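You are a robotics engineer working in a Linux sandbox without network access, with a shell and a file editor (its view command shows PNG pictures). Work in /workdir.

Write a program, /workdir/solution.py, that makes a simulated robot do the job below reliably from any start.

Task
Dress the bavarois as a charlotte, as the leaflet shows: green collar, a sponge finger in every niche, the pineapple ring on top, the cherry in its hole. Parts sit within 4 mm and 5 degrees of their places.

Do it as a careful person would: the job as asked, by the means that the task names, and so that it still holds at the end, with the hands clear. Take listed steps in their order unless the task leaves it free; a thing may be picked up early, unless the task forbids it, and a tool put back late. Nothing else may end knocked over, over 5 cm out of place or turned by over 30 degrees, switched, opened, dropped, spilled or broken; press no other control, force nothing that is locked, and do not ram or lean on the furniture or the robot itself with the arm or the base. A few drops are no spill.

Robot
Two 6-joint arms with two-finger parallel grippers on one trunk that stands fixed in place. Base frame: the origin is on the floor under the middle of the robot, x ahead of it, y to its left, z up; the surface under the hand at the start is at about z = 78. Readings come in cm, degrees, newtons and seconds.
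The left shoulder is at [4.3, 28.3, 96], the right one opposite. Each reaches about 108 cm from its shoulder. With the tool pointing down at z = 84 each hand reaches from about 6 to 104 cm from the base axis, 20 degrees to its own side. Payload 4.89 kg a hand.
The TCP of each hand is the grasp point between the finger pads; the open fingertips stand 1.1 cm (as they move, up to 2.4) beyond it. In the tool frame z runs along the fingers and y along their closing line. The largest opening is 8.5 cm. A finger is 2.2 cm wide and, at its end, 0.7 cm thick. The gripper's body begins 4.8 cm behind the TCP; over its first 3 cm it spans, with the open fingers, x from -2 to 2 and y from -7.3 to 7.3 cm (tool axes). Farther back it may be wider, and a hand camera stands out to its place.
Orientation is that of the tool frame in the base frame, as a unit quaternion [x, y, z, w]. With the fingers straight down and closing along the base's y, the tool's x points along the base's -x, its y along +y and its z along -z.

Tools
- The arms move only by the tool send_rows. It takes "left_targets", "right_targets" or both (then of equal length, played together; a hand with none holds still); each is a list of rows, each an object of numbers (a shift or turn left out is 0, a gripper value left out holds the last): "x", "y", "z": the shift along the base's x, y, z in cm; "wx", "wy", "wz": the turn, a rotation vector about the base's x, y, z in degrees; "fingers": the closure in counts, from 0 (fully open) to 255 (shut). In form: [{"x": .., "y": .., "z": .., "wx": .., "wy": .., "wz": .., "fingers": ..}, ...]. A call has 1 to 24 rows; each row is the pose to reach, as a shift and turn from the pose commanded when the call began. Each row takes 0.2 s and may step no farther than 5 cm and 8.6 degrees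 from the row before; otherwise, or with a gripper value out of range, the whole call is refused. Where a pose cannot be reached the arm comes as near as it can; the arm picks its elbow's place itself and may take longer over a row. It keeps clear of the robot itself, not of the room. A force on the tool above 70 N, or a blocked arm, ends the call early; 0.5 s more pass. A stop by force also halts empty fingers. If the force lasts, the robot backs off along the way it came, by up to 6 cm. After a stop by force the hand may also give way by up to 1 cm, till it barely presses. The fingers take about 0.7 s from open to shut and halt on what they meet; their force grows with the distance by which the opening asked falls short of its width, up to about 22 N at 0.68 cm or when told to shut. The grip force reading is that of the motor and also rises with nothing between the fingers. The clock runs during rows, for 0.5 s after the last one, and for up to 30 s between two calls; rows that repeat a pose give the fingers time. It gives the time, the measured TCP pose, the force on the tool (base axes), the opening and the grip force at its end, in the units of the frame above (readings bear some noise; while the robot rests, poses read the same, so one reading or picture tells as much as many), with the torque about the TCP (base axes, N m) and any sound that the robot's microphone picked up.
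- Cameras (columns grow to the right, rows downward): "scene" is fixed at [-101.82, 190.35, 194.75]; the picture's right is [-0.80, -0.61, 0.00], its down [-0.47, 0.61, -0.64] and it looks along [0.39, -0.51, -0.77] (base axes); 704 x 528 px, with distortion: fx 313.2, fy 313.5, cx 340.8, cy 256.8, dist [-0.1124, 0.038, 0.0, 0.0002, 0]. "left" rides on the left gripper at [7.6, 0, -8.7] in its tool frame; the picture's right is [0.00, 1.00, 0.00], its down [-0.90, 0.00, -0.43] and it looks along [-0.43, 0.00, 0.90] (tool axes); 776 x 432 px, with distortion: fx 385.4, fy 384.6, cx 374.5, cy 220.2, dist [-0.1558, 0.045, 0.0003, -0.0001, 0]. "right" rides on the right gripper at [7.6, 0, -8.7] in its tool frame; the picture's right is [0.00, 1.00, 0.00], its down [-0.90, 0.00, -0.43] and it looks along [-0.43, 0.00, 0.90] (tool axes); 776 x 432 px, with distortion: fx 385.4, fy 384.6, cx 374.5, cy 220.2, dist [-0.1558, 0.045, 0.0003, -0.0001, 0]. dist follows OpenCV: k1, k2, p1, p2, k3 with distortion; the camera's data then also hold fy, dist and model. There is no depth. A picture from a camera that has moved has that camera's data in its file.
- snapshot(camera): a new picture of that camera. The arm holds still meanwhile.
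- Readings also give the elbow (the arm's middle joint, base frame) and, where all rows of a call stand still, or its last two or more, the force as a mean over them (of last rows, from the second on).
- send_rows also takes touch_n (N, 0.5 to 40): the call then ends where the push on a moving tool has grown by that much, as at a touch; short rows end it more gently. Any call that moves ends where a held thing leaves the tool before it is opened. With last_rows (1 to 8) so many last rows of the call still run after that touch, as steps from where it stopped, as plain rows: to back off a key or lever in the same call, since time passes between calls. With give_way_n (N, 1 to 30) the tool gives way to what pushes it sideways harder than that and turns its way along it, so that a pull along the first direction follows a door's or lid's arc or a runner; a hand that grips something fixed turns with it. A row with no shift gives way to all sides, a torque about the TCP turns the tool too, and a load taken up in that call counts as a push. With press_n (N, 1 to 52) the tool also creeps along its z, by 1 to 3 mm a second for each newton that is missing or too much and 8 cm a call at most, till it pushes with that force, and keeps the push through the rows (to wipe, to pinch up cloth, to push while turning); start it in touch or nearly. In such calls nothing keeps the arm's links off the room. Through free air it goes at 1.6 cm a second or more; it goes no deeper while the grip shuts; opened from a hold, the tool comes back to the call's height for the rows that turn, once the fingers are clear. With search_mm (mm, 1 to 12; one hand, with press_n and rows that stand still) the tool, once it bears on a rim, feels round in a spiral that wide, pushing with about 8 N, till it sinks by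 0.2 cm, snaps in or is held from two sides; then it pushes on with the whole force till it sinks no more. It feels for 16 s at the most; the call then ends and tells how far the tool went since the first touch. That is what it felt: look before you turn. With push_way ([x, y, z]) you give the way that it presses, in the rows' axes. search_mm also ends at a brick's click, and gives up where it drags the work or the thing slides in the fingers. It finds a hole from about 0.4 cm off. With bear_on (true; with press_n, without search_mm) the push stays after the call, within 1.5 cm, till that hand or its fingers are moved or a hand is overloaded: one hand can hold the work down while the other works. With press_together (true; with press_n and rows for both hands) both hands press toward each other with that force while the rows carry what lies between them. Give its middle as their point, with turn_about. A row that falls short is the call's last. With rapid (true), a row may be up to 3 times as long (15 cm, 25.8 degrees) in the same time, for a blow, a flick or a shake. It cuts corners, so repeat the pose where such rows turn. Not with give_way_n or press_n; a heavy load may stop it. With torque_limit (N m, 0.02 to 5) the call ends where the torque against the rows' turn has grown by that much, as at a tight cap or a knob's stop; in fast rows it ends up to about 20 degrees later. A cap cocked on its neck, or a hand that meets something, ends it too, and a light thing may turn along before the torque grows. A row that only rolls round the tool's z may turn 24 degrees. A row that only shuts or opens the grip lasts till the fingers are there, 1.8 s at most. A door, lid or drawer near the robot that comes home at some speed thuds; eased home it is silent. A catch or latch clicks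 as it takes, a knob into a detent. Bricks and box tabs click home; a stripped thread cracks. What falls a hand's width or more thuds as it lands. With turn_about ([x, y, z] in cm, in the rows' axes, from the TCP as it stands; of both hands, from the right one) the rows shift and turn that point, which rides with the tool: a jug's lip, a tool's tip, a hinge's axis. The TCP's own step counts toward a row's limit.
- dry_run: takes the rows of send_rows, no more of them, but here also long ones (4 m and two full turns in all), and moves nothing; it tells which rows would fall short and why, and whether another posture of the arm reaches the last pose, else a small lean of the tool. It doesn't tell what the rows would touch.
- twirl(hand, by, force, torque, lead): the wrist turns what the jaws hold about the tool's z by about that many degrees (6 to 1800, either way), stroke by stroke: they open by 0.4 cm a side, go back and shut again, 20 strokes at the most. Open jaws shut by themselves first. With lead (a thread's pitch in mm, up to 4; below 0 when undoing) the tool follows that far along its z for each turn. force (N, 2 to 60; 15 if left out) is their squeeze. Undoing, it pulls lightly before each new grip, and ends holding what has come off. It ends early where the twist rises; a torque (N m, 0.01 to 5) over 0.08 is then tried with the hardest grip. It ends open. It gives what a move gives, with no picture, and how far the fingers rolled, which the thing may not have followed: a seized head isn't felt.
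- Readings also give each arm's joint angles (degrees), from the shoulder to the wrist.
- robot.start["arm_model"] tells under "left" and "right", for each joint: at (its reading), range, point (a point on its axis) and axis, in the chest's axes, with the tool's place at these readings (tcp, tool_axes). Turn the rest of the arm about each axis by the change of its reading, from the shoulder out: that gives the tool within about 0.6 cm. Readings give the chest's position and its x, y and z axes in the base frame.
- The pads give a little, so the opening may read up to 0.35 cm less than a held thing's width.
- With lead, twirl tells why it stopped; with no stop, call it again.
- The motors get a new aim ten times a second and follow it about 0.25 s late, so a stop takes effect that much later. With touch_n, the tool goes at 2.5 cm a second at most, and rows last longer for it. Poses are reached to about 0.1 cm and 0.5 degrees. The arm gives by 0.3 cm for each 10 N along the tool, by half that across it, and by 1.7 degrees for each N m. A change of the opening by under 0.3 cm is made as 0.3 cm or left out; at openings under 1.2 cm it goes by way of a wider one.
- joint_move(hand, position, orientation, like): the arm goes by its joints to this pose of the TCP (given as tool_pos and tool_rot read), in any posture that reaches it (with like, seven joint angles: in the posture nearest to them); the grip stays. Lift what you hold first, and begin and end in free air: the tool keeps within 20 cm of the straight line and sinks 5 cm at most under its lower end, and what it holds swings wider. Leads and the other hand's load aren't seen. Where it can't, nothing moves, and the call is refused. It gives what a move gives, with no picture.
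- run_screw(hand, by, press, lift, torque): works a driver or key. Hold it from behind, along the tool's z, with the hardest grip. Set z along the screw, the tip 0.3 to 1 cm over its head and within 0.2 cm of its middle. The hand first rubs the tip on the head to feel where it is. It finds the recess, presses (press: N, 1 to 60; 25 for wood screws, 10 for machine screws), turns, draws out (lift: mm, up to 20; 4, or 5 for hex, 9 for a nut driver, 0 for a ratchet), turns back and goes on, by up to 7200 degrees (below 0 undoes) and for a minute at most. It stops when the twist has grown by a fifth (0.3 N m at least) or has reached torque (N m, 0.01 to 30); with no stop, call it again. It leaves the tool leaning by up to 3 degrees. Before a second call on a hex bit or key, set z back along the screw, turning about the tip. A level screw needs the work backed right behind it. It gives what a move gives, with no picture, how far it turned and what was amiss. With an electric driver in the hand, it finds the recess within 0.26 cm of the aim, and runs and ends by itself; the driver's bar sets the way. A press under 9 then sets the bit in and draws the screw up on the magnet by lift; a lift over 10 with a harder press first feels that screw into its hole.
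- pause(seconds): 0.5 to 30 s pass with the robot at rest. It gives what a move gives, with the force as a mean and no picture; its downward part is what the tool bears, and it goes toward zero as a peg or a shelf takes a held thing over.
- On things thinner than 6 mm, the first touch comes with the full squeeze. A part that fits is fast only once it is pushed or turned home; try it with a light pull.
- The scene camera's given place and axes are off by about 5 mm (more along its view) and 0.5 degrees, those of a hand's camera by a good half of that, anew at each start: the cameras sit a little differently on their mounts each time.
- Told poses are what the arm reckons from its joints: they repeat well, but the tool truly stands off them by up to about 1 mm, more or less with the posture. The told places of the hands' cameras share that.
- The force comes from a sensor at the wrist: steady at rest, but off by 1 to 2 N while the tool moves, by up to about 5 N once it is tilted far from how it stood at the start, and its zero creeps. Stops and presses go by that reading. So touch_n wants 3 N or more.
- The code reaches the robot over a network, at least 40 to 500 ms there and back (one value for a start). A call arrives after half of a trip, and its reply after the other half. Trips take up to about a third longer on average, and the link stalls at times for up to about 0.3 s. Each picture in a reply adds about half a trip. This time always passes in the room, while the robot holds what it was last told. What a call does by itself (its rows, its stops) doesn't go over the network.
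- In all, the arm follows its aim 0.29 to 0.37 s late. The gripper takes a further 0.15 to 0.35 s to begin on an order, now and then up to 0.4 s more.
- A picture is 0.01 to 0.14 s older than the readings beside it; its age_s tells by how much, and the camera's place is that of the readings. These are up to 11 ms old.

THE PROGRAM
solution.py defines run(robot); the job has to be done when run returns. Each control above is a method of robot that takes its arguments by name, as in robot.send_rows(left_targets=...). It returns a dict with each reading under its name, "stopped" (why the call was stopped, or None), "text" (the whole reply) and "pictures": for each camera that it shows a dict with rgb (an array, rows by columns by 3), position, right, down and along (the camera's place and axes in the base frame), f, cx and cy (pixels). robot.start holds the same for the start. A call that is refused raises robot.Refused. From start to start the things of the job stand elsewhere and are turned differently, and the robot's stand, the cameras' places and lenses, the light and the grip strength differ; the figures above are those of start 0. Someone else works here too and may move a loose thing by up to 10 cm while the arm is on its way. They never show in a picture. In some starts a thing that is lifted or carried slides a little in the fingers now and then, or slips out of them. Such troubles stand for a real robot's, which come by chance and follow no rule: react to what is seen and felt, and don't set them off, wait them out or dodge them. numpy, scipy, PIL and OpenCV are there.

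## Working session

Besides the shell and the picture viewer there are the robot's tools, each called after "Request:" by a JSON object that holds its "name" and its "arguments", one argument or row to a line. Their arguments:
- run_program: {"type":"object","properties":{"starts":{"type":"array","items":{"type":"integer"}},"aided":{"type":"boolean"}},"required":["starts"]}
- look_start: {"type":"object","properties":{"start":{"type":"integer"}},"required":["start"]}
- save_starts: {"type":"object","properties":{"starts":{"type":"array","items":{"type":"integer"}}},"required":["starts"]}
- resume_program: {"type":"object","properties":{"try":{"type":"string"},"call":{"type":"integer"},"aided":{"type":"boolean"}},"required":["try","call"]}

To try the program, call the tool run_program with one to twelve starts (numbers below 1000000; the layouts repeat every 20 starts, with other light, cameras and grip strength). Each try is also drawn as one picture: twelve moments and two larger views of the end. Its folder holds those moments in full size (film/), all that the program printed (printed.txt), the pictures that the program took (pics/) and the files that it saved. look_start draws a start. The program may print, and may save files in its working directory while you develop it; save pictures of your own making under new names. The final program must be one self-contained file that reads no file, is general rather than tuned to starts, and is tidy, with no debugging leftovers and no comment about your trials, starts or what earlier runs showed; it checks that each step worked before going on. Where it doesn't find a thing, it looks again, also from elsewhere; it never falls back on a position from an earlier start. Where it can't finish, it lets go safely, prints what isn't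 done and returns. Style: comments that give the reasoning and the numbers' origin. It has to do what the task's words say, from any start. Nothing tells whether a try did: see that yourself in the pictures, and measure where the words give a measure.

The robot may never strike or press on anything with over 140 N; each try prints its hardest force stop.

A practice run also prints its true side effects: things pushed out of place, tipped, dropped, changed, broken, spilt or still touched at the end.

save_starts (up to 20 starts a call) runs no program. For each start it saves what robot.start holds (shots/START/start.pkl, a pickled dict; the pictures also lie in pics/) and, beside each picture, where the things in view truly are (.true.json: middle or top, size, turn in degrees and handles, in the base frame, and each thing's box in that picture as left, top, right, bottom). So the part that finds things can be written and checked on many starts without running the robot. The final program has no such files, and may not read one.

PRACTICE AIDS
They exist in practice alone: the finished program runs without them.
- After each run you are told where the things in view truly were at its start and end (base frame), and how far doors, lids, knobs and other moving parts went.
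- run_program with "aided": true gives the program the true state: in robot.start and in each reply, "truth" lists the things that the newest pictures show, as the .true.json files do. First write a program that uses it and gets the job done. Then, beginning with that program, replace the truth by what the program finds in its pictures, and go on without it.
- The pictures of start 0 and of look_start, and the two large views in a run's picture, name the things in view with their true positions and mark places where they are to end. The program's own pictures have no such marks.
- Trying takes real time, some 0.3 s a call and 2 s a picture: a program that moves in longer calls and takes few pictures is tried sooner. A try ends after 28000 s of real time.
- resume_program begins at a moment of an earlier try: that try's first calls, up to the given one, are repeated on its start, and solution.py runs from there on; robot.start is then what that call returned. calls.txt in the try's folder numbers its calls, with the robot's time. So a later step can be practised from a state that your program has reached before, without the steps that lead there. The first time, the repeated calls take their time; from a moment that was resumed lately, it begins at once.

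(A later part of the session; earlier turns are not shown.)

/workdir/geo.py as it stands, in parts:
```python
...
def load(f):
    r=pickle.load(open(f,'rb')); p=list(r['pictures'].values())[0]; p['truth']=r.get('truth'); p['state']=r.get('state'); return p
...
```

```bash
cd /workdir && cat geo.py dishgeo.py sn.py ex2.py; ls runs; ls runs/005_start1 | head -80
```

```text
import numpy as np, cv2, pickle
from scipy.spatial.transform import Rotation as Rot
def load(f):
    r=pickle.load(open(f,'rb')); p=list(r['pictures'].values())[0]; p['truth']=r.get('truth'); p['state']=r.get('state'); return p
def proj(p,X,cal=None):
    R=np.array([p['right'],p['down'],p['along']]); C=(np.asarray(X,float)-p['position'])@R.T
    if cal is not None: C=Rot.from_rotvec(cal[3:],degrees=True).apply(C-cal[:3])
    x=C[...,0]/C[...,2]; y=C[...,1]/C[...,2]; r2=x*x+y*y; k1,k2,p1,p2,k3=p['dist']
    g=1+k1*r2+k2*r2*r2+k3*r2**3
    return np.stack([p['f']*(x*g+2*p1*x*y+p2*(r2+2*x*x))+p['cx'],p['fy']*(y*g+p1*(r2+2*y*y)+2*p2*x*y)+p['cy']],-1)
def crop(p,X,r,sc):
    u=proj(p,X); M=np.array([[sc,0,-sc*(u[0]-r)],[0,sc,-sc*(u[1]-r)]])
    return cv2.warpAffine(p['rgb'][:,:,::-1],M,(int(2*r*sc),int(2*r*sc)),flags=cv2.INTER_CUBIC)
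from geo import *
from scipy.optimize import least_squares
from scipy import ndimage as ni
import sys
G0=dict(rp=9.0,zp=0.5,rwo=7.6,rwi=7.25,zw=3.4,zl=2.8,rpo=6.55,hw=1.5,ab=4.85,zb=6.8)
def model(g,dx):
    P=[];T=[];K=[]
    a=np.linspace(0,2*np.pi,90,endpoint=False); c,s=np.cos(a),np.sin(a)
    for k,(r,z) in enumerate(((g['rp'],g['zp']),(g['rwo'],g['zw']),(g['rwi'],g['zw']))):
        P.append(np.c_[r*c,r*s,z+0*c]);T.append(np.c_[-s,c,0*c]);K+=[k]*90
    for i in range(10):
        t=np.radians(dx[3]+36*i); e=np.array([np.cos(t),np.sin(t),0]); u=np.array([-e[1],e[0],0]); z=np.array([0,0,1.])
        for v in np.linspace(-1.1,1.1,7):
            P.append([e*g['rpo']+u*v+z*g['zl']]);T.append([u]);K.append(3)
            P.append([e*g['ab']+u*v+z*g['zb']]);T.append([u]);K.append(5)
        for v in np.linspace(5.35,6.25,4):
            for sg in (1,-1):
                P.append([e*v+u*sg*g['hw']+z*g['zl']]);T.append([-e*sg]);K.append(4)
    return np.vstack(P)+dx[:3],np.vstack(T),np.array(K)
def hidden(P,cam,c,r,z):
    # line of sight passes the disc of radius r at height z
    t=(c[2]+z-P[:,2])/(cam[2]-P[:,2]); Q=P+(cam-P)*t[:,None]
    A=P[:,:2]-c[:2];B=Q[:,:2]-c[:2];d=B-A; s=np.clip(-(A*d).sum(1)/((d*d).sum(1)+1e-9),0,1)
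    return np.linalg.norm(A+d*s[:,None],axis=1)<r, np.linalg.norm(B,axis=1)
def vis(P,T,K,p,dx,g):
    cam=p['position']; c=dx[:3]
    hb,_=hidden(P,cam,c,5.3,6.9); hw,rb=hidden(P,cam,c,7.8,g['zw'])
    out=np.c_[T[:,1],-T[:,0],0*T[:,0]]; face=((cam-P)*out).sum(1)/np.linalg.norm(cam-P,axis=1)
    v=np.where(K==5,face<-0.02,~hb)
    v&=np.where(K==0,~hw,True); v&=np.where((K==3)|(K==4),rb<7.0,True)
    v&=np.where((K==3)|(K==4),face>0.03,True)
    u=proj(p,P); v&=(u[:,0]>10)&(u[:,0]<766)&(u[:,1]>10)&(u[:,1]<422)&~((u[:,1]>262)&(np.abs(u[:,0]-374)>110))
    return v
def feats(p):
    im=cv2.GaussianBlur(p['rgb'].astype(np.float32),(0,0),0.7)+4
    lum=im.mean(2)/np.median(im); ch=(im[...,0]-im[...,2])/np.median(im); ye=((im[...,0]+im[...,1])/2-im[...,2])/np.median(im)
    return [ch,-lum,lum,lum,lum,-ye]
def run(dirn,pre,n,D,yaw,free):
    ps=[load(f'runs/{dirn}/snap_{pre}{k}.pkl') for k in range(n)]
    for p in ps:p['F']=feats(p)
    return dict(ps=ps,dx=np.array([D[0],D[1],78,yaw],float),cal=np.zeros(6))
sets=[run('003_start2','dish',12,[71,-2],-85,1),run('003_start9','dish',12,[63.5,-1.5],-90,1),run('003_start2','ldish',6,[71,-2],-85,1),run('003_start9','ldish',6,[63.5,-1.5],-90,1)]
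g=dict(G0); names=list(g)
for it,rng in enumerate((9,7,5,4,3,3,2.5,2.5)):
    for S in sets:
        P,T,K=model(g,S['dx']); S['obs']=[]
        for p in S['ps']:
            v=np.where(vis(P,T,K,p,S['dx'],g))[0]
            if it<2: v=v[np.isin(K[v],(0,5,3,4))]
            out=np.c_[T[:,1],-T[:,0],0*T[:,0]]
            u=proj(p,P[v],S['cal']); t=proj(p,P[v]+0.05*T[v],S['cal'])-u; t/=np.linalg.norm(t,axis=1)[:,None]; n=np.c_[t[:,1],-t[:,0]]
            n*=np.sign(((proj(p,P[v]+0.05*out[v],S['cal'])-u)*n).sum(1))[:,None]
            s=np.arange(-rng-1,rng+1.01,0.25); Q=u[:,None]+n[:,None]*s[None,:,None]
            pr=np.zeros(Q.shape[:2])
            for k in range(6):
                m=K[v]==k; pr[m]=sum(ni.map_coordinates(p['F'][k],[Q[m][...,1]+o*t[m,1:2],Q[m][...,0]+o*t[m,0:1]],order=1) for o in(-1,0,1))/3
            d=ni.gaussian_filter1d(pr,2,axis=1,order=1)[:,4:-4]*4; j=d.argmax(1); ok=(d.max(1)>0.02)&(j>0)&(j<d.shape[1]-1)
            S['obs'].append((v[ok],(u+n*s[4:-4][j][:,None])[ok],n[ok]))
    def res(x,split=False):
        gg=dict(zip(names,x[:len(names)])); R=[];KK=[]
        for i,S in enumerate(sets):
            y=x[len(names)+10*i:][:10]; P,T,K=model(gg,y[:4])
            for p,(v,q,n) in zip(S['ps'],S['obs']): R.append(((proj(p,P[v],y[4:])-q)*n).sum(1));KK.append(K[v])
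        if split: return np.concatenate(R),np.concatenate(KK)
        for i,S in enumerate(sets):
            y=x[len(names)+10*i:][:10]; R.append(np.r_[(y[2]-78)*200,y[4:]*3])
        R.append([(gg['rp']-9)*0.1,(gg['rwo']-g['rwo'])*1,(gg['rwi']-g['rwi'])*1,(gg['zw']-g['zw'])])
        return np.concatenate(R)
    x=np.r_[list(g.values()),np.concatenate([np.r_[S['dx'],S['cal']] for S in sets])]
    x=least_squares(res,x,loss='soft_l1',f_scale=0.5,max_nfev=6).x
    g=dict(zip(names,x[:len(names)]))
    for i,S in enumerate(sets): y=x[len(names)+10*i:][:10]; S['dx']=y[:4]; S['cal']=y[4:]
    r,K=res(x,True); print(it,{k:round(float(v),2) for k,v in g.items()},[(int((K==k).sum()),round(float(np.median(np.abs(r[K==k]))),2)) for k in range(6) if (K==k).any()])
for S in sets: print(S['dx'].round(2),S['cal'].round(2))
ims=[]
for S,k in ((sets[0],5),(sets[0],6),(sets[1],3),(sets[1],11)):
    p=S['ps'][k]; P,T,K=model(g,S['dx']); u0=proj(p,S['dx'][:3]+[0,0,3]); im=crop(p,S['dx'][:3]+[0,0,3],180,2.4)
    for u in proj(p,P[vis(P,T,K,p,S['dx'],g)],S['cal']): cv2.circle(im,tuple(np.round((u-u0+180)*2.4).astype(int)),1,(0,0,255),-1)
    ims.append(im)
cv2.imwrite('a.png',np.hstack(ims[:2]))
pickle.dump([(S['dx'],S['cal']) for S in sets],open('cals.pkl','wb'))
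import sys,cv2,numpy as np
from geo import load
# sn.py run cols scale names
run,cols,sc=sys.argv[1],int(sys.argv[2]),float(sys.argv[3]); ims=[]
for n in sys.argv[4:]:
    i=load(f'runs/{run}/snap_{n}.pkl')['rgb'][:,:,::-1]; i=(255*(i/255.)**0.8).astype(np.uint8)
    i=cv2.resize(i,None,fx=sc,fy=sc,interpolation=cv2.INTER_CUBIC if sc>1 else cv2.INTER_AREA); cv2.putText(i,n,(3,14),0,0.5,(255,255,0),1); ims.append(i)
while len(ims)%cols: ims.append(ims[0]*0)
cv2.imwrite('a.png',np.vstack([np.hstack(ims[i:i+cols]) for i in range(0,len(ims),cols)]))
def truth(robot,name):
    return [t for t in robot.start['truth'] if t['name']==name]
def camlook(h,hand,target,dist,yaw,pitch,name):
    # aim the camera axis at the target
    R=ori(yaw,pitch)
    along=R.apply([-0.43,0,0.903]); off=R.apply([7.6,0,-8.7])
    p=np.array(target)-along*dist-off
    h.go(hand,p,R); r=h.snap(hand,name)
    r['state']={k:v for k,v in h.last.items() if k not in('pictures','truth')}
    pickle.dump(r,open(f'snap_{name}.pkl','wb'))
def run(robot):
    h=H(robot)
    D=np.array(truth(robot,'bavarois dish')[0]['centre'])
    h.go('left',[42,30,108])
    k=0
    for dist,yaw,pitch in [(26,0,-10),(26,45,-10),(26,90,-10),(20,90,0),(20,45,10),(19,0,0),(19,0,20),(20,-45,10),(20,-90,0),(26,-90,-10),(26,-45,-20),(34,0,-20)]:
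        camlook(h,'right',D+[0,0,1],dist,yaw,pitch,f'dish{k}'); k+=1
    for nm,key,views in (('cherry','cocktail cherry',[(16,0,0),(14.5,0,-5),(16,0,30),(16,60,30),(16,-60,30)]),('ring','pineapple ring',[(20,0,-10),(16,0,0),(16,60,0),(16,-60,0),(16,0,25)]),('collar','green collar',[(26,0,-10),(20,0,0),(20,60,0),(20,-60,0),(20,0,25)])):
        P=np.array(truth(robot,key)[0]['centre'])
        h.go('right',[P[0],P[1],100],ori())
        for k,(dist,yaw,pitch) in enumerate(views):
            camlook(h,'right',P,dist,yaw,pitch,f'{nm}{k}')
        h.go('right',[P[0],P[1],100],ori())
    h.go('right',[45,-35,108],ori())
    P=np.array(truth(robot,'biscuit holder')[0]['centre'])
    for k,(dist,yaw,pitch) in enumerate([(30,0,-10),(26,0,0),(26,0,25),(26,45,0),(26,90,0),(22,90,-10),(26,-45,0),(26,-90,0)]):
        camlook(h,'left',P+[0,0,4],dist,yaw,pitch,f'holder{k}')
    h.go('left',[45,20,108],ori())
    for k,(dist,yaw,pitch) in enumerate([(26,0,-10),(26,45,-10),(22,90,0),(20,0,0),(22,-90,0),(26,-45,-10)]):
        camlook(h,'left',D+[0,0,1],dist,yaw,pitch,f'ldish{k}')
002_start0
003_start2
003_start9
004_start1
005_start1
005_start11
005_start12
005_start4
005_start6
005_start8
006_start11
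007_start11
008_start11
008_start12
008_start21
calls.txt
film
film.png
log.txt
pics
printed.txt
snap_c0.pkl
snap_c1.pkl
snap_c2.pkl
snap_c5.pkl
snap_f00.pkl
snap_f02.pkl
snap_f05.pkl
snap_f10.pkl
snap_f12.pkl
snap_f15.pkl
snap_f20.pkl
snap_f22.pkl
snap_f25.pkl
snap_f30.pkl
snap_f32.pkl
snap_f35.pkl
snap_f40.pkl
snap_f42.pkl
snap_f45.pkl
snap_f50.pkl
snap_f52.pkl
snap_f55.pkl
snap_f60.pkl
snap_f62.pkl
snap_f65.pkl
snap_f70.pkl
snap_f72.pkl
snap_f75.pkl
snap_f80.pkl
snap_f82.pkl
snap_f85.pkl
snap_f90.pkl
snap_f92.pkl
snap_f95.pkl
snap_k0.pkl
snap_k1.pkl
snap_k2.pkl
snap_k4.pkl
snap_r0.pkl
snap_r1.pkl
snap_r2.pkl
snap_r3.pkl
solution.py
```

View /workdir/m0.png

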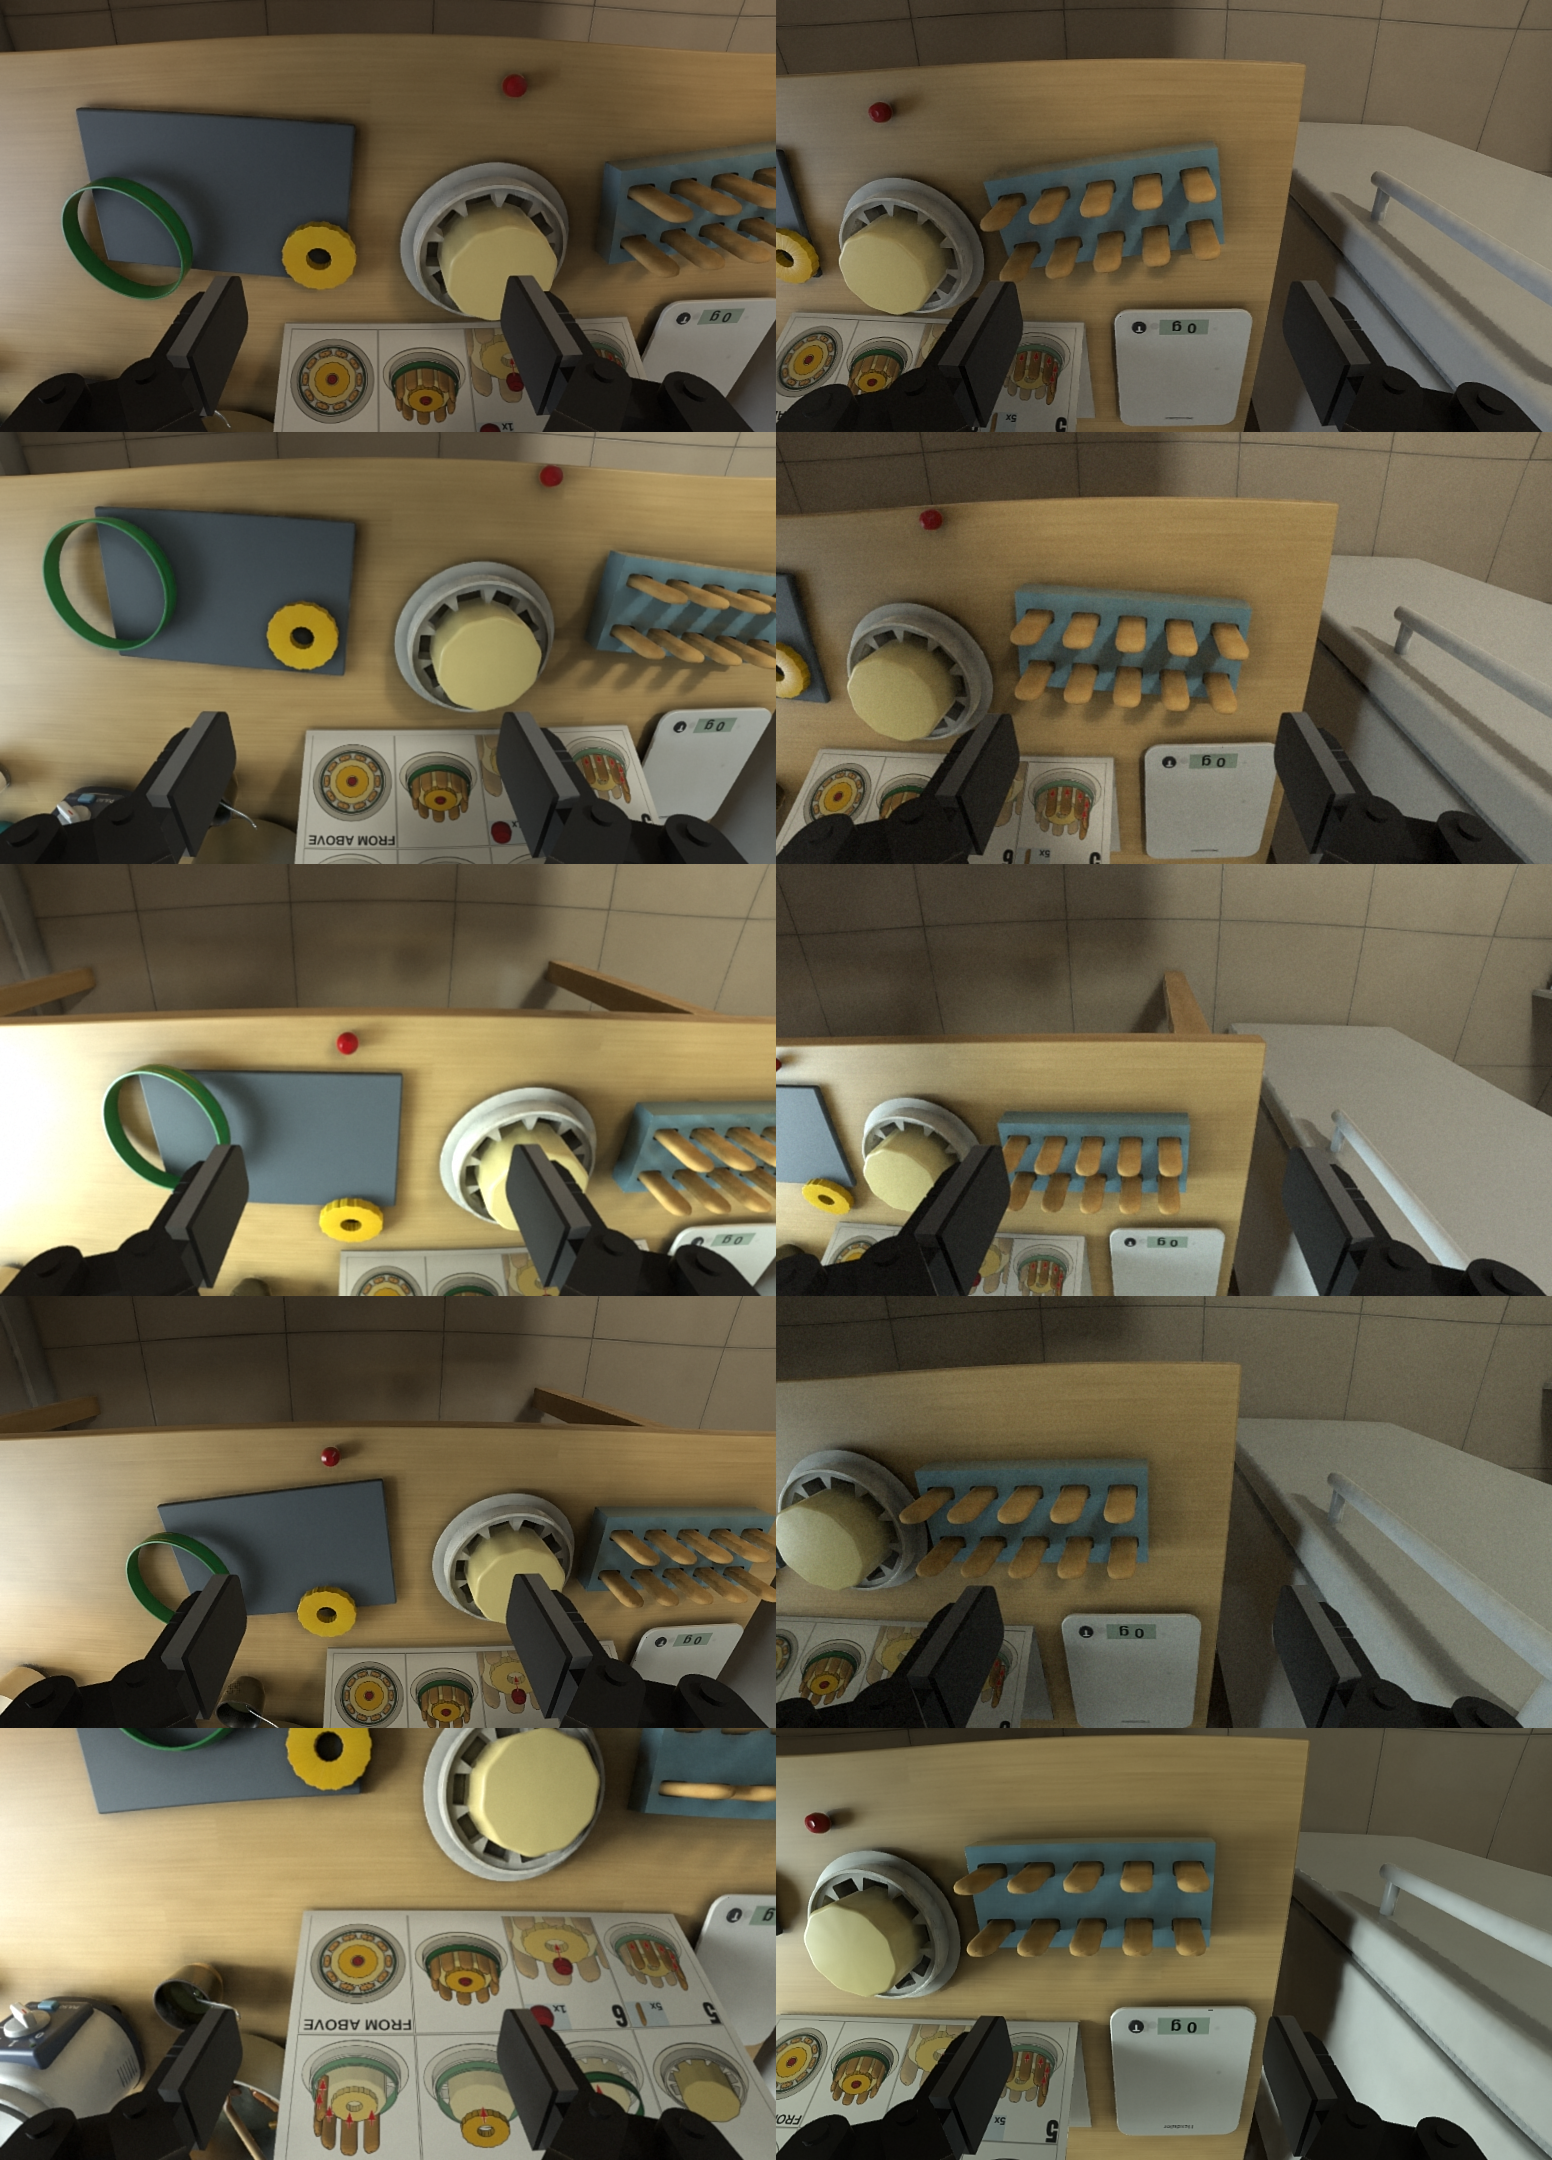

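```bash
cd /workdir && python sn.py 005_start1 3 0.75 c0 c1 c2 c5 r0 r1 r2 r3 f00 f02 f05 k0 && cat tab.py && python tab.py | head -60
```

```text
import json,glob,pickle
for s in range(20):
    T={}
    for c in ['scene','left','right']:
        for t in json.load(open(f'shots/{s}/pics/000_{c}.true.json'))['things']:
            T[(t['name'],tuple(t.get('centre',t.get('top',[]))))]=t
    st=pickle.load(open(f'shots/{s}/start.pkl','rb'))
    print('---',s,st['left_tool_pos'],st['right_tool_pos'], 'nfing',sum(k[0]=='sponge finger' for k in T))
    if s<6: continue
    seen=False
    for k,t in T.items():
        if k[0]=='sponge finger':
            continue
        print('   ',*[b for a,b in t.items() if a not in('box',) and not (a=='size' and k[0] in ('bavarois dish','green collar','pineapple ring','cocktail cherry','biscuit holder','garnish board'))])
--- 0 [51.24, 22.78, 107.76] [53.32, -17.09, 104.38] nfing 10
--- 1 [50.64, 24.04, 107.68] [54.18, -14.32, 108.63] nfing 10
--- 2 [47.74, 29.4, 111.74] [53.14, -18.03, 104.23] nfing 10
--- 3 [60.49, 33.86, 107.4] [53.8, -15.73, 109.85] nfing 10
--- 4 [51.2, 22.78, 107.0] [64.81, -20.2, 108.08] nfing 10
--- 5 [61.7, 37.08, 109.21] [59.64, -18.78, 106.73] nfing 10
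--- 6 [59.29, 35.35, 112.83] [46.7, -8.39, 113.89] nfing 10
    bavarois dish [56.9, 4.4, 81.4] -88.0 0 [78.0, 84.9]
    green collar [59.1, -32.4, 80.1] -135.0 0 [79.0, 81.2]
    pineapple ring [60.8, -13.2, 79.6] -47.0 0 [79.0, 80.2]
    cocktail cherry [42.8, 8.0, 79.0] -83.0 0 [78.0, 80.0]
    biscuit holder [54.6, 27.2, 79.5] -91.0 0 [78.0, 81.0]
    kitchen scale tare button [70.4, 31.5, 79.9] [[70.4, 31.5, 80.1]] slides [0.0, 0.0, -1.0] -0.0 [0.0, 0.2]
--- 7 [51.36, 22.5, 111.18] [69.59, -36.57, 106.04] nfing 10
    bavarois dish [64.5, -11.1, 81.4] -90.0 0 [78.0, 84.9]
    green collar [53.9, -47.0, 79.9] 33.0 7 [77.9, 82.0]
    pineapple ring [51.8, -26.9, 79.6] -128.0 0 [79.0, 80.2]
    cocktail cherry [70.3, -28.1, 79.0] -9.0 0 [78.0, 80.0]
    garnish board [59.0, -37.5, 78.5] -90.0 0 [78.0, 79.0]
    teaspoon [84.2, -42.6, 83.4] [14.0, 2.9, 1.4] -75.0 45 [77.8, 88.9] [[83.8, -41.3, 84.7]]
--- 8 [59.29, 29.38, 109.4] [57.56, -26.18, 104.0] nfing 10
    bavarois dish [63.3, -11.7, 81.4] -88.0 0 [78.0, 84.9]
    green collar [66.1, -45.5, 80.1] 101.0 0 [79.0, 81.2]
    pineapple ring [67.9, -28.9, 79.6] -119.0 0 [79.0, 80.2]
    cocktail cherry [49.8, -14.6, 79.0] 148.0 0 [78.0, 80.0]
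    garnish board [61.5, -38.6, 78.5] -84.0 0 [78.0, 79.0]
    biscuit holder [59.5, 12.5, 79.5] -90.0 0 [78.0, 81.0]
--- 9 [56.25, 40.06, 112.25] [55.2, -9.64, 108.08] nfing 10
    bavarois dish [63.5, -1.5, 81.4] -90.0 0 [78.0, 84.9]
    green collar [62.0, -38.2, 80.1] 130.0 0 [79.0, 81.2]
    pineapple ring [48.6, 4.6, 78.6] 170.0 0 [78.0, 79.2]
    cocktail cherry [74.5, -19.4, 79.0] -68.0 104 [77.6, 80.5]
    garnish board [61.3, -29.5, 78.5] -100.0 0 [78.0, 79.0]
    biscuit holder [59.3, 22.3, 79.5] -91.0 0 [78.0, 81.0]
--- 10 [47.7, 29.39, 113.41] [54.7, -12.13, 104.47] nfing 10
    bavarois dish [68.0, 4.9, 81.4] -92.0 0 [78.0, 84.9]
    green collar [56.8, -32.8, 79.9] 67.0 7 [77.7, 82.2]
    pineapple ring [73.9, -14.1, 79.3] -76.0 11 [77.8, 80.8]
    cocktail cherry [55.6, -11.1, 80.0] -130.0 0 [79.0, 81.0]
    garnish board [63.3, -24.4, 78.5] -92.0 0 [78.0, 79.0]
    biscuit holder [64.5, 27.5, 79.5] -90.0 0 [78.0, 81.0]
--- 11 [53.99, 14.96, 103.9] [55.74, -24.01, 107.06] nfing 10
    bavarois dish [63.7, -16.2, 81.4] -81.0 0 [78.0, 84.9]
    green collar [64.2, -52.3, 80.1] 107.0 0 [79.0, 81.2]
    pineapple ring [55.4, -33.5, 79.6] 169.0 0 [79.0, 80.2]
    cocktail cherry [48.1, -17.2, 79.0] 50.0 0 [78.0, 80.0]
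    biscuit holder [59.4, 7.6, 79.5] -87.0 0 [78.0, 81.0]
    kitchen scale tare button [75.4, 11.5, 79.9] [[75.4, 11.5, 80.1]] slides [0.0, 0.0, -1.0] -0.0 [0.0, 0.2]
--- 12 [54.19, 14.37, 105.81] [49.73, -25.93, 114.63] nfing 10
    bavarois dish [62.2, -10.0, 81.4] -88.0 0 [78.0, 84.9]
    green collar [65.5, -54.2, 79.8] -178.0 6 [77.8, 81.8]
    pineapple ring [67.3, -38.8, 79.6] -21.0 0 [79.0, 80.2]
    cocktail cherry [48.8, -8.1, 79.0] -101.0 0 [78.0, 80.0]
    biscuit holder [59.5, 12.5, 79.5] -90.0 0 [78.0, 81.0]
    kitchen scale tare button [75.4, 16.5, 79.9] [[75.4, 16.5, 80.1]] slides [0.0, 0.0, -1.0] -0.0 [0.0, 0.2]
--- 13 [65.02, 30.79, 105.5] [50.06, -25.15, 113.34] nfing 10
    bavarois dish [66.1, -10.6, 81.4] -85.0 0 [78.0, 84.9]
    green collar [59.9, -45.1, 80.1] -128.0 0 [79.0, 81.2]
    pineapple ring [72.3, -27.4, 79.3] 105.0 12 [77.8, 80.8]
    cocktail cherry [51.8, -7.1, 79.0] -125.0 0 [78.0, 80.0]
```

View /workdir/a.png

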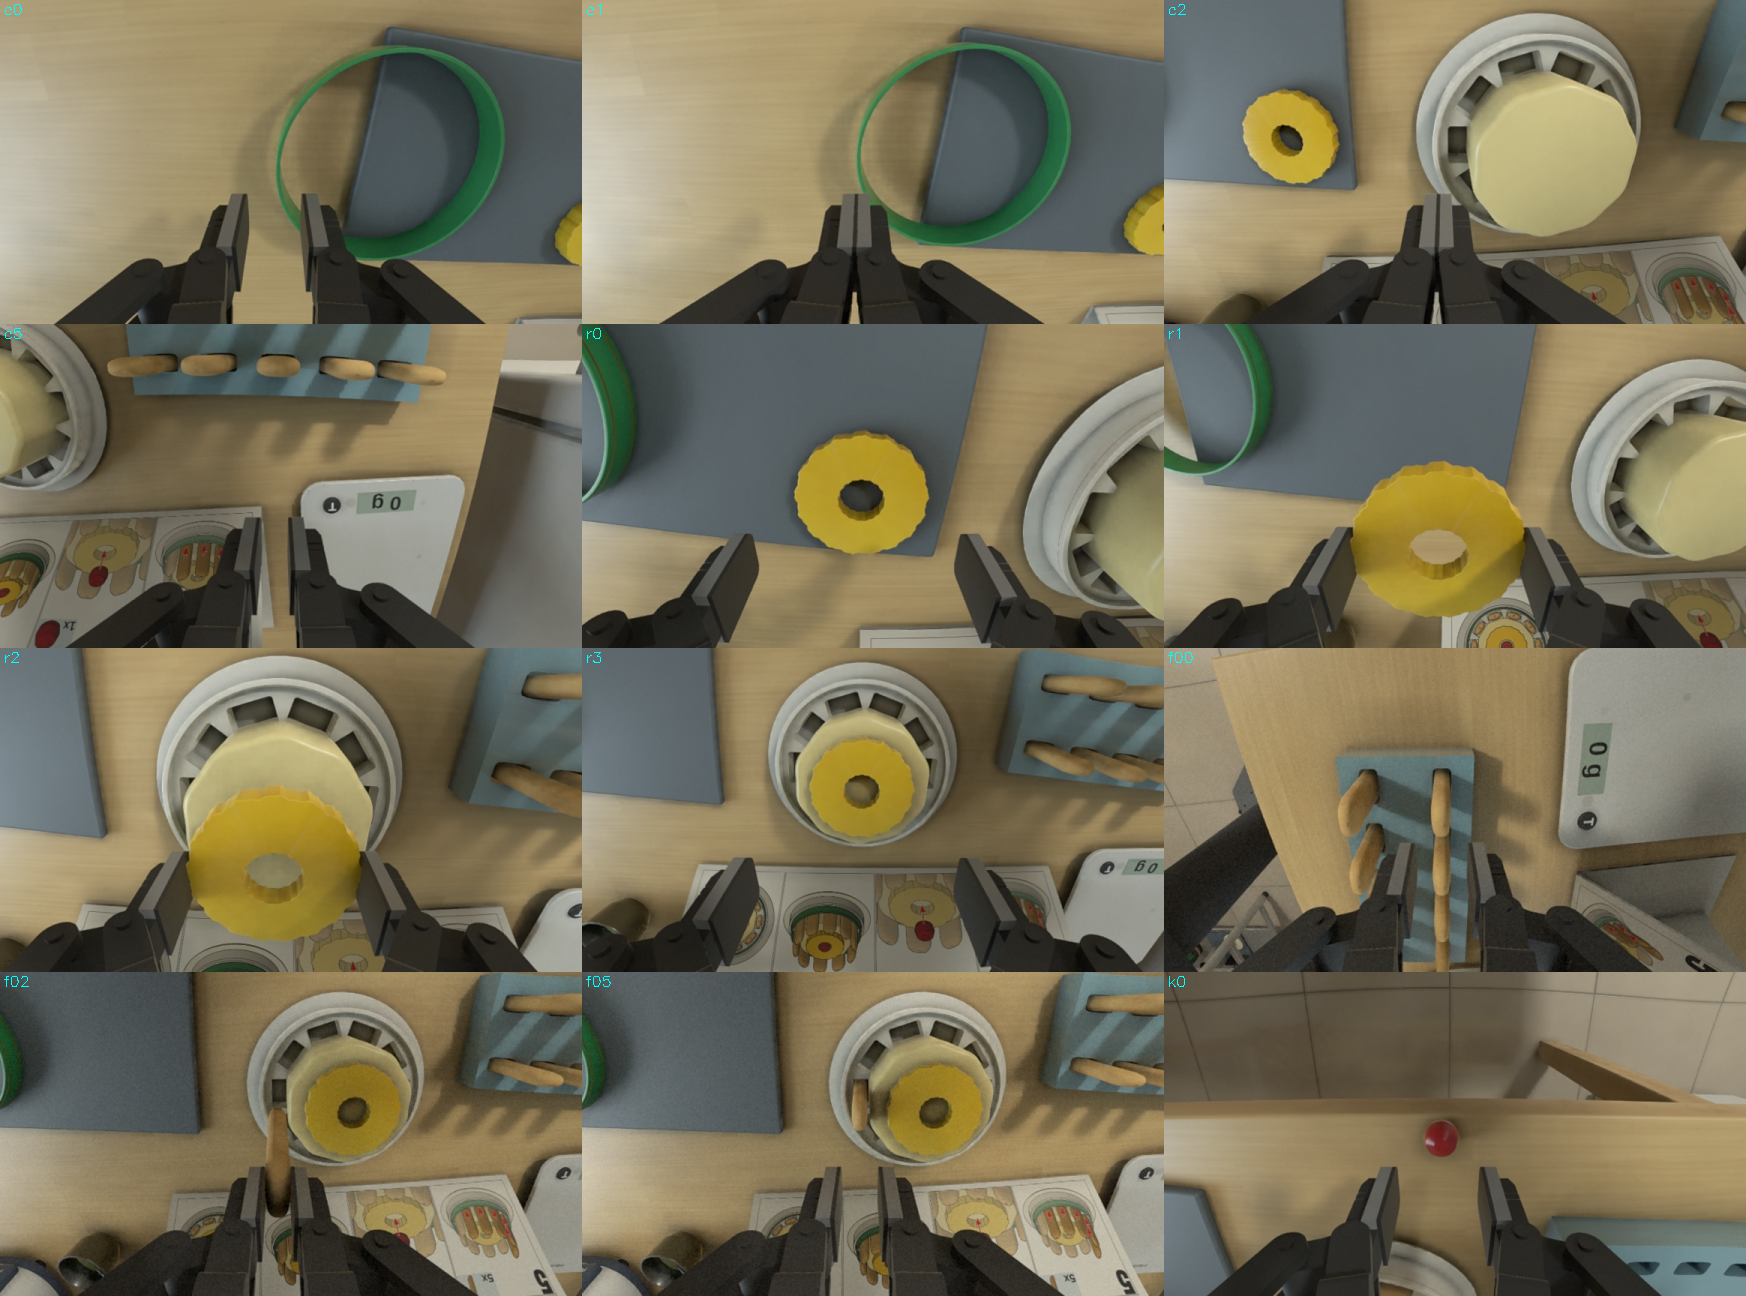

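```bash
cd /workdir && python sn.py 005_start8 3 0.75 c1 c2 c5 f22 f25 f52 f72 f92 f95 k1 k2 k4; python - <<'E'
import json
for s in range(20):
    T={}
    for c in ['scene','left','right']:
        for t in json.load(open(f'shots/{s}/pics/000_{c}.true.json'))['things']:
            T[t['name']]=t
    g=lambda n:(*[round(v,1) for v in T[n]['centre']],T[n]['tilt']) if n in T else None
    print(s,'D',g('bavarois dish')[:2],'C',g('green collar'),'R',g('pineapple ring'),'K',g('cocktail cherry'),'H',(g('biscuit holder') or '--')[:2])
E
```

```text
0 D (65.2, -5.4) C (64.3, -43.1, 79.9, 7) R (66.0, -22.6, 79.6, 0) K (49.1, -4.7, 79.0, 0) H (59.6, 18.4)
1 D (63.7, -2.9) C (56.5, -42.1, 80.1, 0) R (62.6, -21.7, 79.6, 0) K (46.2, 2.8, 79.0, 0) H (59.4, 22.2)
2 D (71.0, -2.0) C (66.4, -40.1, 80.1, 8) R (79.6, -20.9, 79.2, 10) K (57.4, -20.6, 79.0, 180) H (69.5, 22.5)
3 D (71.3, 0.2) C (74.1, -40.5, 80.0, 7) R (78.4, -21.9, 79.6, 0) K (58.0, -20.4, 79.0, 0) H (69.5, 22.5)
4 D (58.5, -6.5) C (47.6, -37.4, 80.1, 0) R (54.9, -24.0, 79.6, 0) K (46.5, -10.7, 79.0, 0) H (54.5, 17.5)
5 D (62.2, -6.3) C (59.6, -44.9, 80.1, 0) R (68.7, -26.7, 79.6, 16) K (53.2, -23.7, 80.0, 0) H --
6 D (56.9, 4.4) C (59.1, -32.4, 80.1, 0) R (60.8, -13.2, 79.6, 0) K (42.8, 8.0, 79.0, 0) H (54.6, 27.2)
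7 D (64.5, -11.1) C (53.9, -47.0, 79.9, 7) R (51.8, -26.9, 79.6, 0) K (70.3, -28.1, 79.0, 0) H --
8 D (63.3, -11.7) C (66.1, -45.5, 80.1, 0) R (67.9, -28.9, 79.6, 0) K (49.8, -14.6, 79.0, 0) H (59.5, 12.5)
9 D (63.5, -1.5) C (62.0, -38.2, 80.1, 0) R (48.6, 4.6, 78.6, 0) K (74.5, -19.4, 79.0, 104) H (59.3, 22.3)
10 D (68.0, 4.9) C (56.8, -32.8, 79.9, 7) R (73.9, -14.1, 79.3, 11) K (55.6, -11.1, 80.0, 0) H (64.5, 27.5)
11 D (63.7, -16.2) C (64.2, -52.3, 80.1, 0) R (55.4, -33.5, 79.6, 0) K (48.1, -17.2, 79.0, 0) H (59.4, 7.6)
12 D (62.2, -10.0) C (65.5, -54.2, 79.8, 6) R (67.3, -38.8, 79.6, 0) K (48.8, -8.1, 79.0, 0) H (59.5, 12.5)
13 D (66.1, -10.6) C (59.9, -45.1, 80.1, 0) R (72.3, -27.4, 79.3, 12) K (51.8, -7.1, 79.0, 0) H (64.5, 12.5)
14 D (65.9, -12.5) C (69.1, -43.5, 80.1, 0) R (66.3, -29.1, 79.6, 0) K (51.8, -36.0, 79.0, 104) H (64.4, 13.9)
15 D (69.3, -17.7) C (66.1, -58.5, 80.0, 7) R (74.0, -36.0, 79.6, 0) K (52.8, -45.9, 79.0, 0) H (64.4, 6.8)
16 D (72.9, -0.3) C (62.2, -40.6, 79.8, 5) R (72.9, -18.0, 79.6, 0) K (57.8, -27.6, 79.0, 0) H (69.5, 22.5)
17 D (71.0, -4.7) C (70.8, -43.0, 80.0, 8) R (80.1, -20.8, 79.3, 12) K (57.1, -30.4, 79.0, 0) H (69.3, 18.7)
18 D (73.2, -1.8) C (69.3, -41.2, 80.1, 8) R (75.5, -18.7, 79.6, 0) K (79.4, -26.5, 79.0, 0) H (69.3, 21.6)
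19 D (59.6, -5.6) C (56.9, -40.8, 80.1, 0) R (44.0, -18.0, 79.3, 11) K (41.3, -31.5, 79.0, 0) H (54.5, 17.5)
```

View /workdir/a.png

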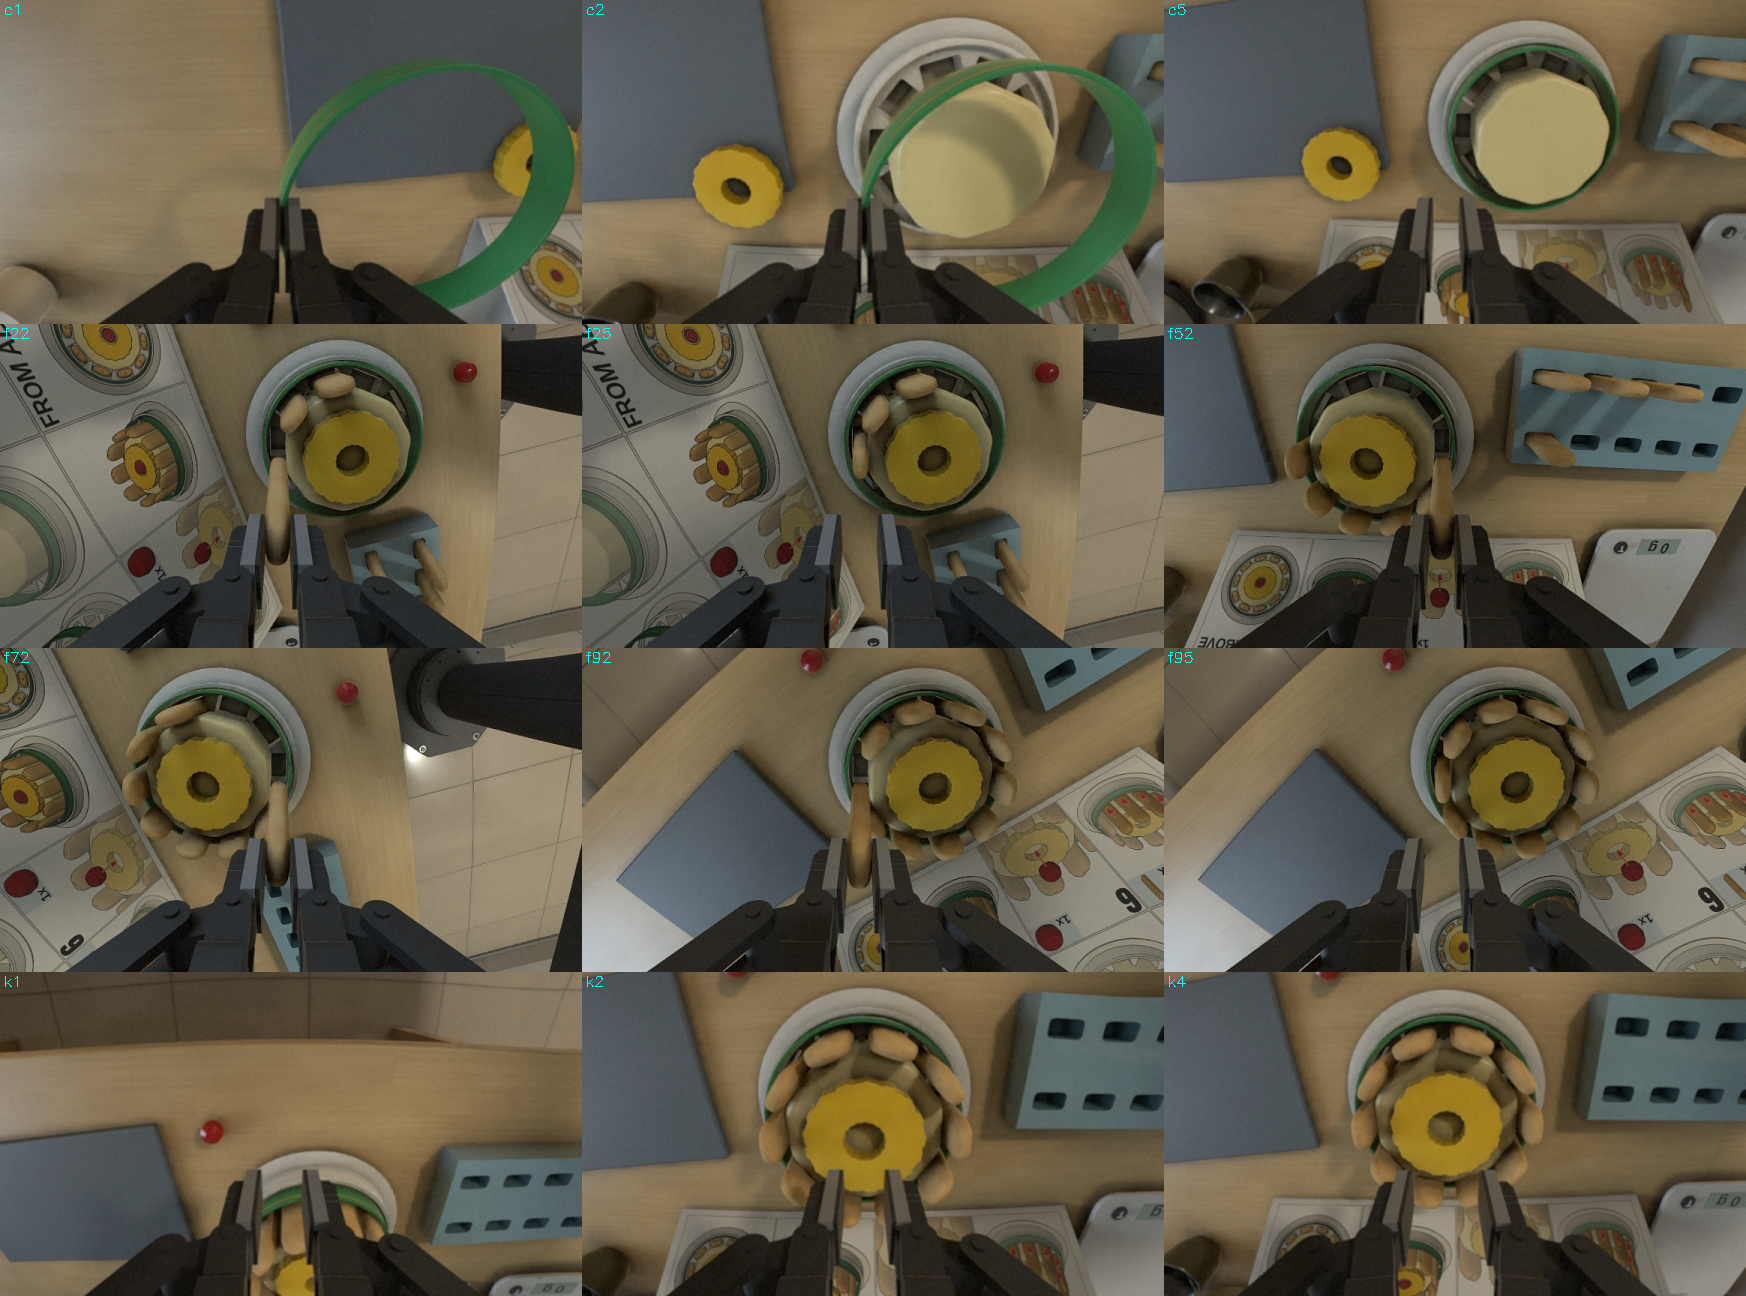

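```bash
cd /workdir && python - <<'E'
import pickle
s=pickle.load(open('shots/0/start.pkl','rb'))
for h in ('left','right'):
    m=s['arm_model'][h]
    print(h,m if not isinstance(m,dict) else {k:v for k,v in m.items() if k!='joints'})
    if isinstance(m,dict) and 'joints' in m:
        for j in m['joints']: print('  ',j)
print(s.keys())
E
head -14 runs/005_start1/log.txt | cut -c1-220; grep -n "left the tool" runs/00[2-5]*/log.txt | cut -c1-260
```

```text
left {'at': [7.19, -1.87, 0.0, 101.41, 99.55, 90.0, 7.17], 'range': [[-170.0, 170.0], [-95.0, 112.0], [0.0, 0.0], [2.0, 164.0], [-66.0, 273.0], [-170.0, 170.0], [-175.0, 175.0]], 'point': [[6.0, 42.0, 0.0], [4.27, 28.31, 0.0], [4.27, 28.31, 0.0], [4.54, 41.48, 42.48], [42.89, 36.64, 35.98], [41.3, 24.04, 35.98], [51.22, 22.79, 25.98]], 'axis': [[0.0, 0.0, -1.0], [0.1252, 0.9921, 0.0], [0.0, 0.0, 0.0], [0.1252, 0.9921, 0.0], [-0.1252, -0.9921, 0.0], [0.9921, -0.1252, 0.0], [0.0, 0.0, 1.0]], 'slides': [False, False, False, False, False, False, False], 'tcp': [51.22, 22.79, 11.77], 'tool_axes': [[-1.0, 0.0004, 0.0], [0.0004, 1.0, 0.0], [0.0, 0.0, -1.0]]}
right {'at': [13.24, 5.16, 0.0, 99.2, 104.31, 89.97, 13.28], 'range': [[-170.0, 170.0], [-95.0, 112.0], [0.0, 0.0], [2.0, 164.0], [-66.0, 273.0], [-170.0, 170.0], [-175.0, 175.0]], 'point': [[6.0, -42.0, 0.0], [2.84, -28.57, 0.0], [2.84, -28.57, 0.0], [9.56, -40.44, 42.33], [46.53, -31.74, 32.6], [43.62, -19.38, 32.6], [53.34, -17.09, 22.59]], 'axis': [[0.0, 0.0, 1.0], [-0.2291, 0.9734, 0.0], [0.0, 0.0, 0.0], [-0.2291, 0.9734, 0.0], [0.2291, -0.9734, 0.0], [-0.9734, -0.2291, 0.001], [-0.0011, 0.0003, -1.0]], 'slides': [False, False, False, False, False, False, False], 'tcp': [53.33, -17.08, 8.39], 'tool_axes': [[-1.0, 0.0006, 0.0011], [0.0006, 1.0, 0.0003], [-0.0011,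 0.0003, -1.0]]}
dict_keys(['stopped', 'text', 'time_s', 'left_tool_pos', 'left_tool_rot', 'left_force', 'left_moment', 'left_width', 'left_finger_force', 'left_joint angles', 'left_elbow', 'right_tool_pos', 'right_tool_rot', 'right_force', 'right_moment', 'right_width', 'right_finger_force', 'right_joint angles', 'right_elbow', 'chest position', 'chest axes', 'pictures', 'arm_model'])
go l [ 42.  30. 106.] err [-0.01  0.   -0.01] [-0.1 -0.1  0. ] F [-0.4, 1.0, -0.6] w None 8.52 0.0  
go r [ 56.5 -49.   96. ] err [-0.04 -0.02  0.01] [0.5 0.1 0.1] F [0.1, -0.3, -0.1] w 2.4 2.36 0.1  
go r [ 56.5  -49.    87.54] err [ 0.02 -0.02 -0.03] [-0.1  0.   0.1] F [-0.1, -0.3, -0.1] w None 2.36 0.2  
go r [ 56.5  -49.    82.54] err [ 0.   -0.02  0.02] [-0.1 -0.1  0.1] F [0.2, 0.1, 0.1] w None 2.36 0.0  
go r [ 56.5  -49.    82.54] err [ 0.   -0.02  0.02] [-0.1 -0.1  0.1] F [0.1, 0.1, 0.2] w 0 0.24 23.2  
go r [ 56.5  -49.    92.54] err [-0.03  0.01 -3.58] [-0.2 -0.2  0.1] F [-0.1, -0.3, -0.2] w None 0.0 22.3 stopped in row 5 (right hand): the held thing left the tool; the commanded pose is now the measured one 
## lift green collar [0.1 6.8 8.8] tilt 0 yaw -37.0 0.0 22.3
go r [63.34 -9.79 91.34] err [0. 0. 0.] [-0.2  0.1  0.3] F [-0.3, -0.3, 0.0] w None 0.0 22.9  
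## hover green collar [  5.4 -32.7  11.4] tilt 0 yaw -37.0 0.0 22.9
go r [66.99  9.86 92.99] err [ 0.02 -0.06  0.  ] [-0.1  0.1  0.3] F [-0.1, -0.7, -0.1] w None 0.0 23.0  
go r [70.64 29.51 94.64] err [-1.46 -7.66 -0.66] [ 0.5 -0.1 -0.1] F [-0.1, -0.4, -0.2] w None 0.0 22.5  
go r [70.64 29.41 92.84] err [-1.53 -7.6  -0.71] [ 0.5 -0.1 -0.1] F [-0.1, -0.2, 0.6] w None 0.0 22.7  
## down* green collar [  9.3 -64.7  11.5] tilt 0 yaw -37.0 0.0 22.7
go r [70.64 29.41 92.84] err [-1.53 -7.6  -0.71] [ 0.5 -0.1 -0.1] F [0.0, 0.0, 0.4] w 1.25 1.21 0.1  
runs/005_start1/log.txt:6:go r [ 56.5  -49.    92.54] err [-0.03  0.01 -3.58] [-0.2 -0.2  0.1] F [-0.1, -0.3, -0.2] w None 0.0 22.3 stopped in row 5 (right hand): the held thing left the tool; the commanded pose is now the measured one 
runs/005_start1/log.txt:26:go r [ 63.   -22.4   80.62] err [-0.01 -0.07  0.11] [-0.5  0.   0.1] F [-0.1, -0.3, 0.3] w 7.0 7.89 2.1 stopped in row 3 (right hand): the held thing left the tool; the commanded pose is now the measured one 
runs/005_start11/log.txt:205:go r [ 48.1  -17.2   81.07] err [-0.05  0.04 -0.01] [ 0.1 -0.1  0.3] F [1.0, 0.2, 0.8] w 1.9 2.85 0.0 stopped in row 3 (right hand): the held thing left the tool; the commanded pose is now the measured one 
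runs/005_start12/log.txt:204:go r [48.8  -8.1  81.07] err [0.01 0.   0.02] [-0.1  0.2  0.1] F [-0.6, 0.4, 0.2] w 1.9 2.84 0.0 stopped in row 3 (right hand): the held thing left the tool; the commanded pose is now the measured one 
```

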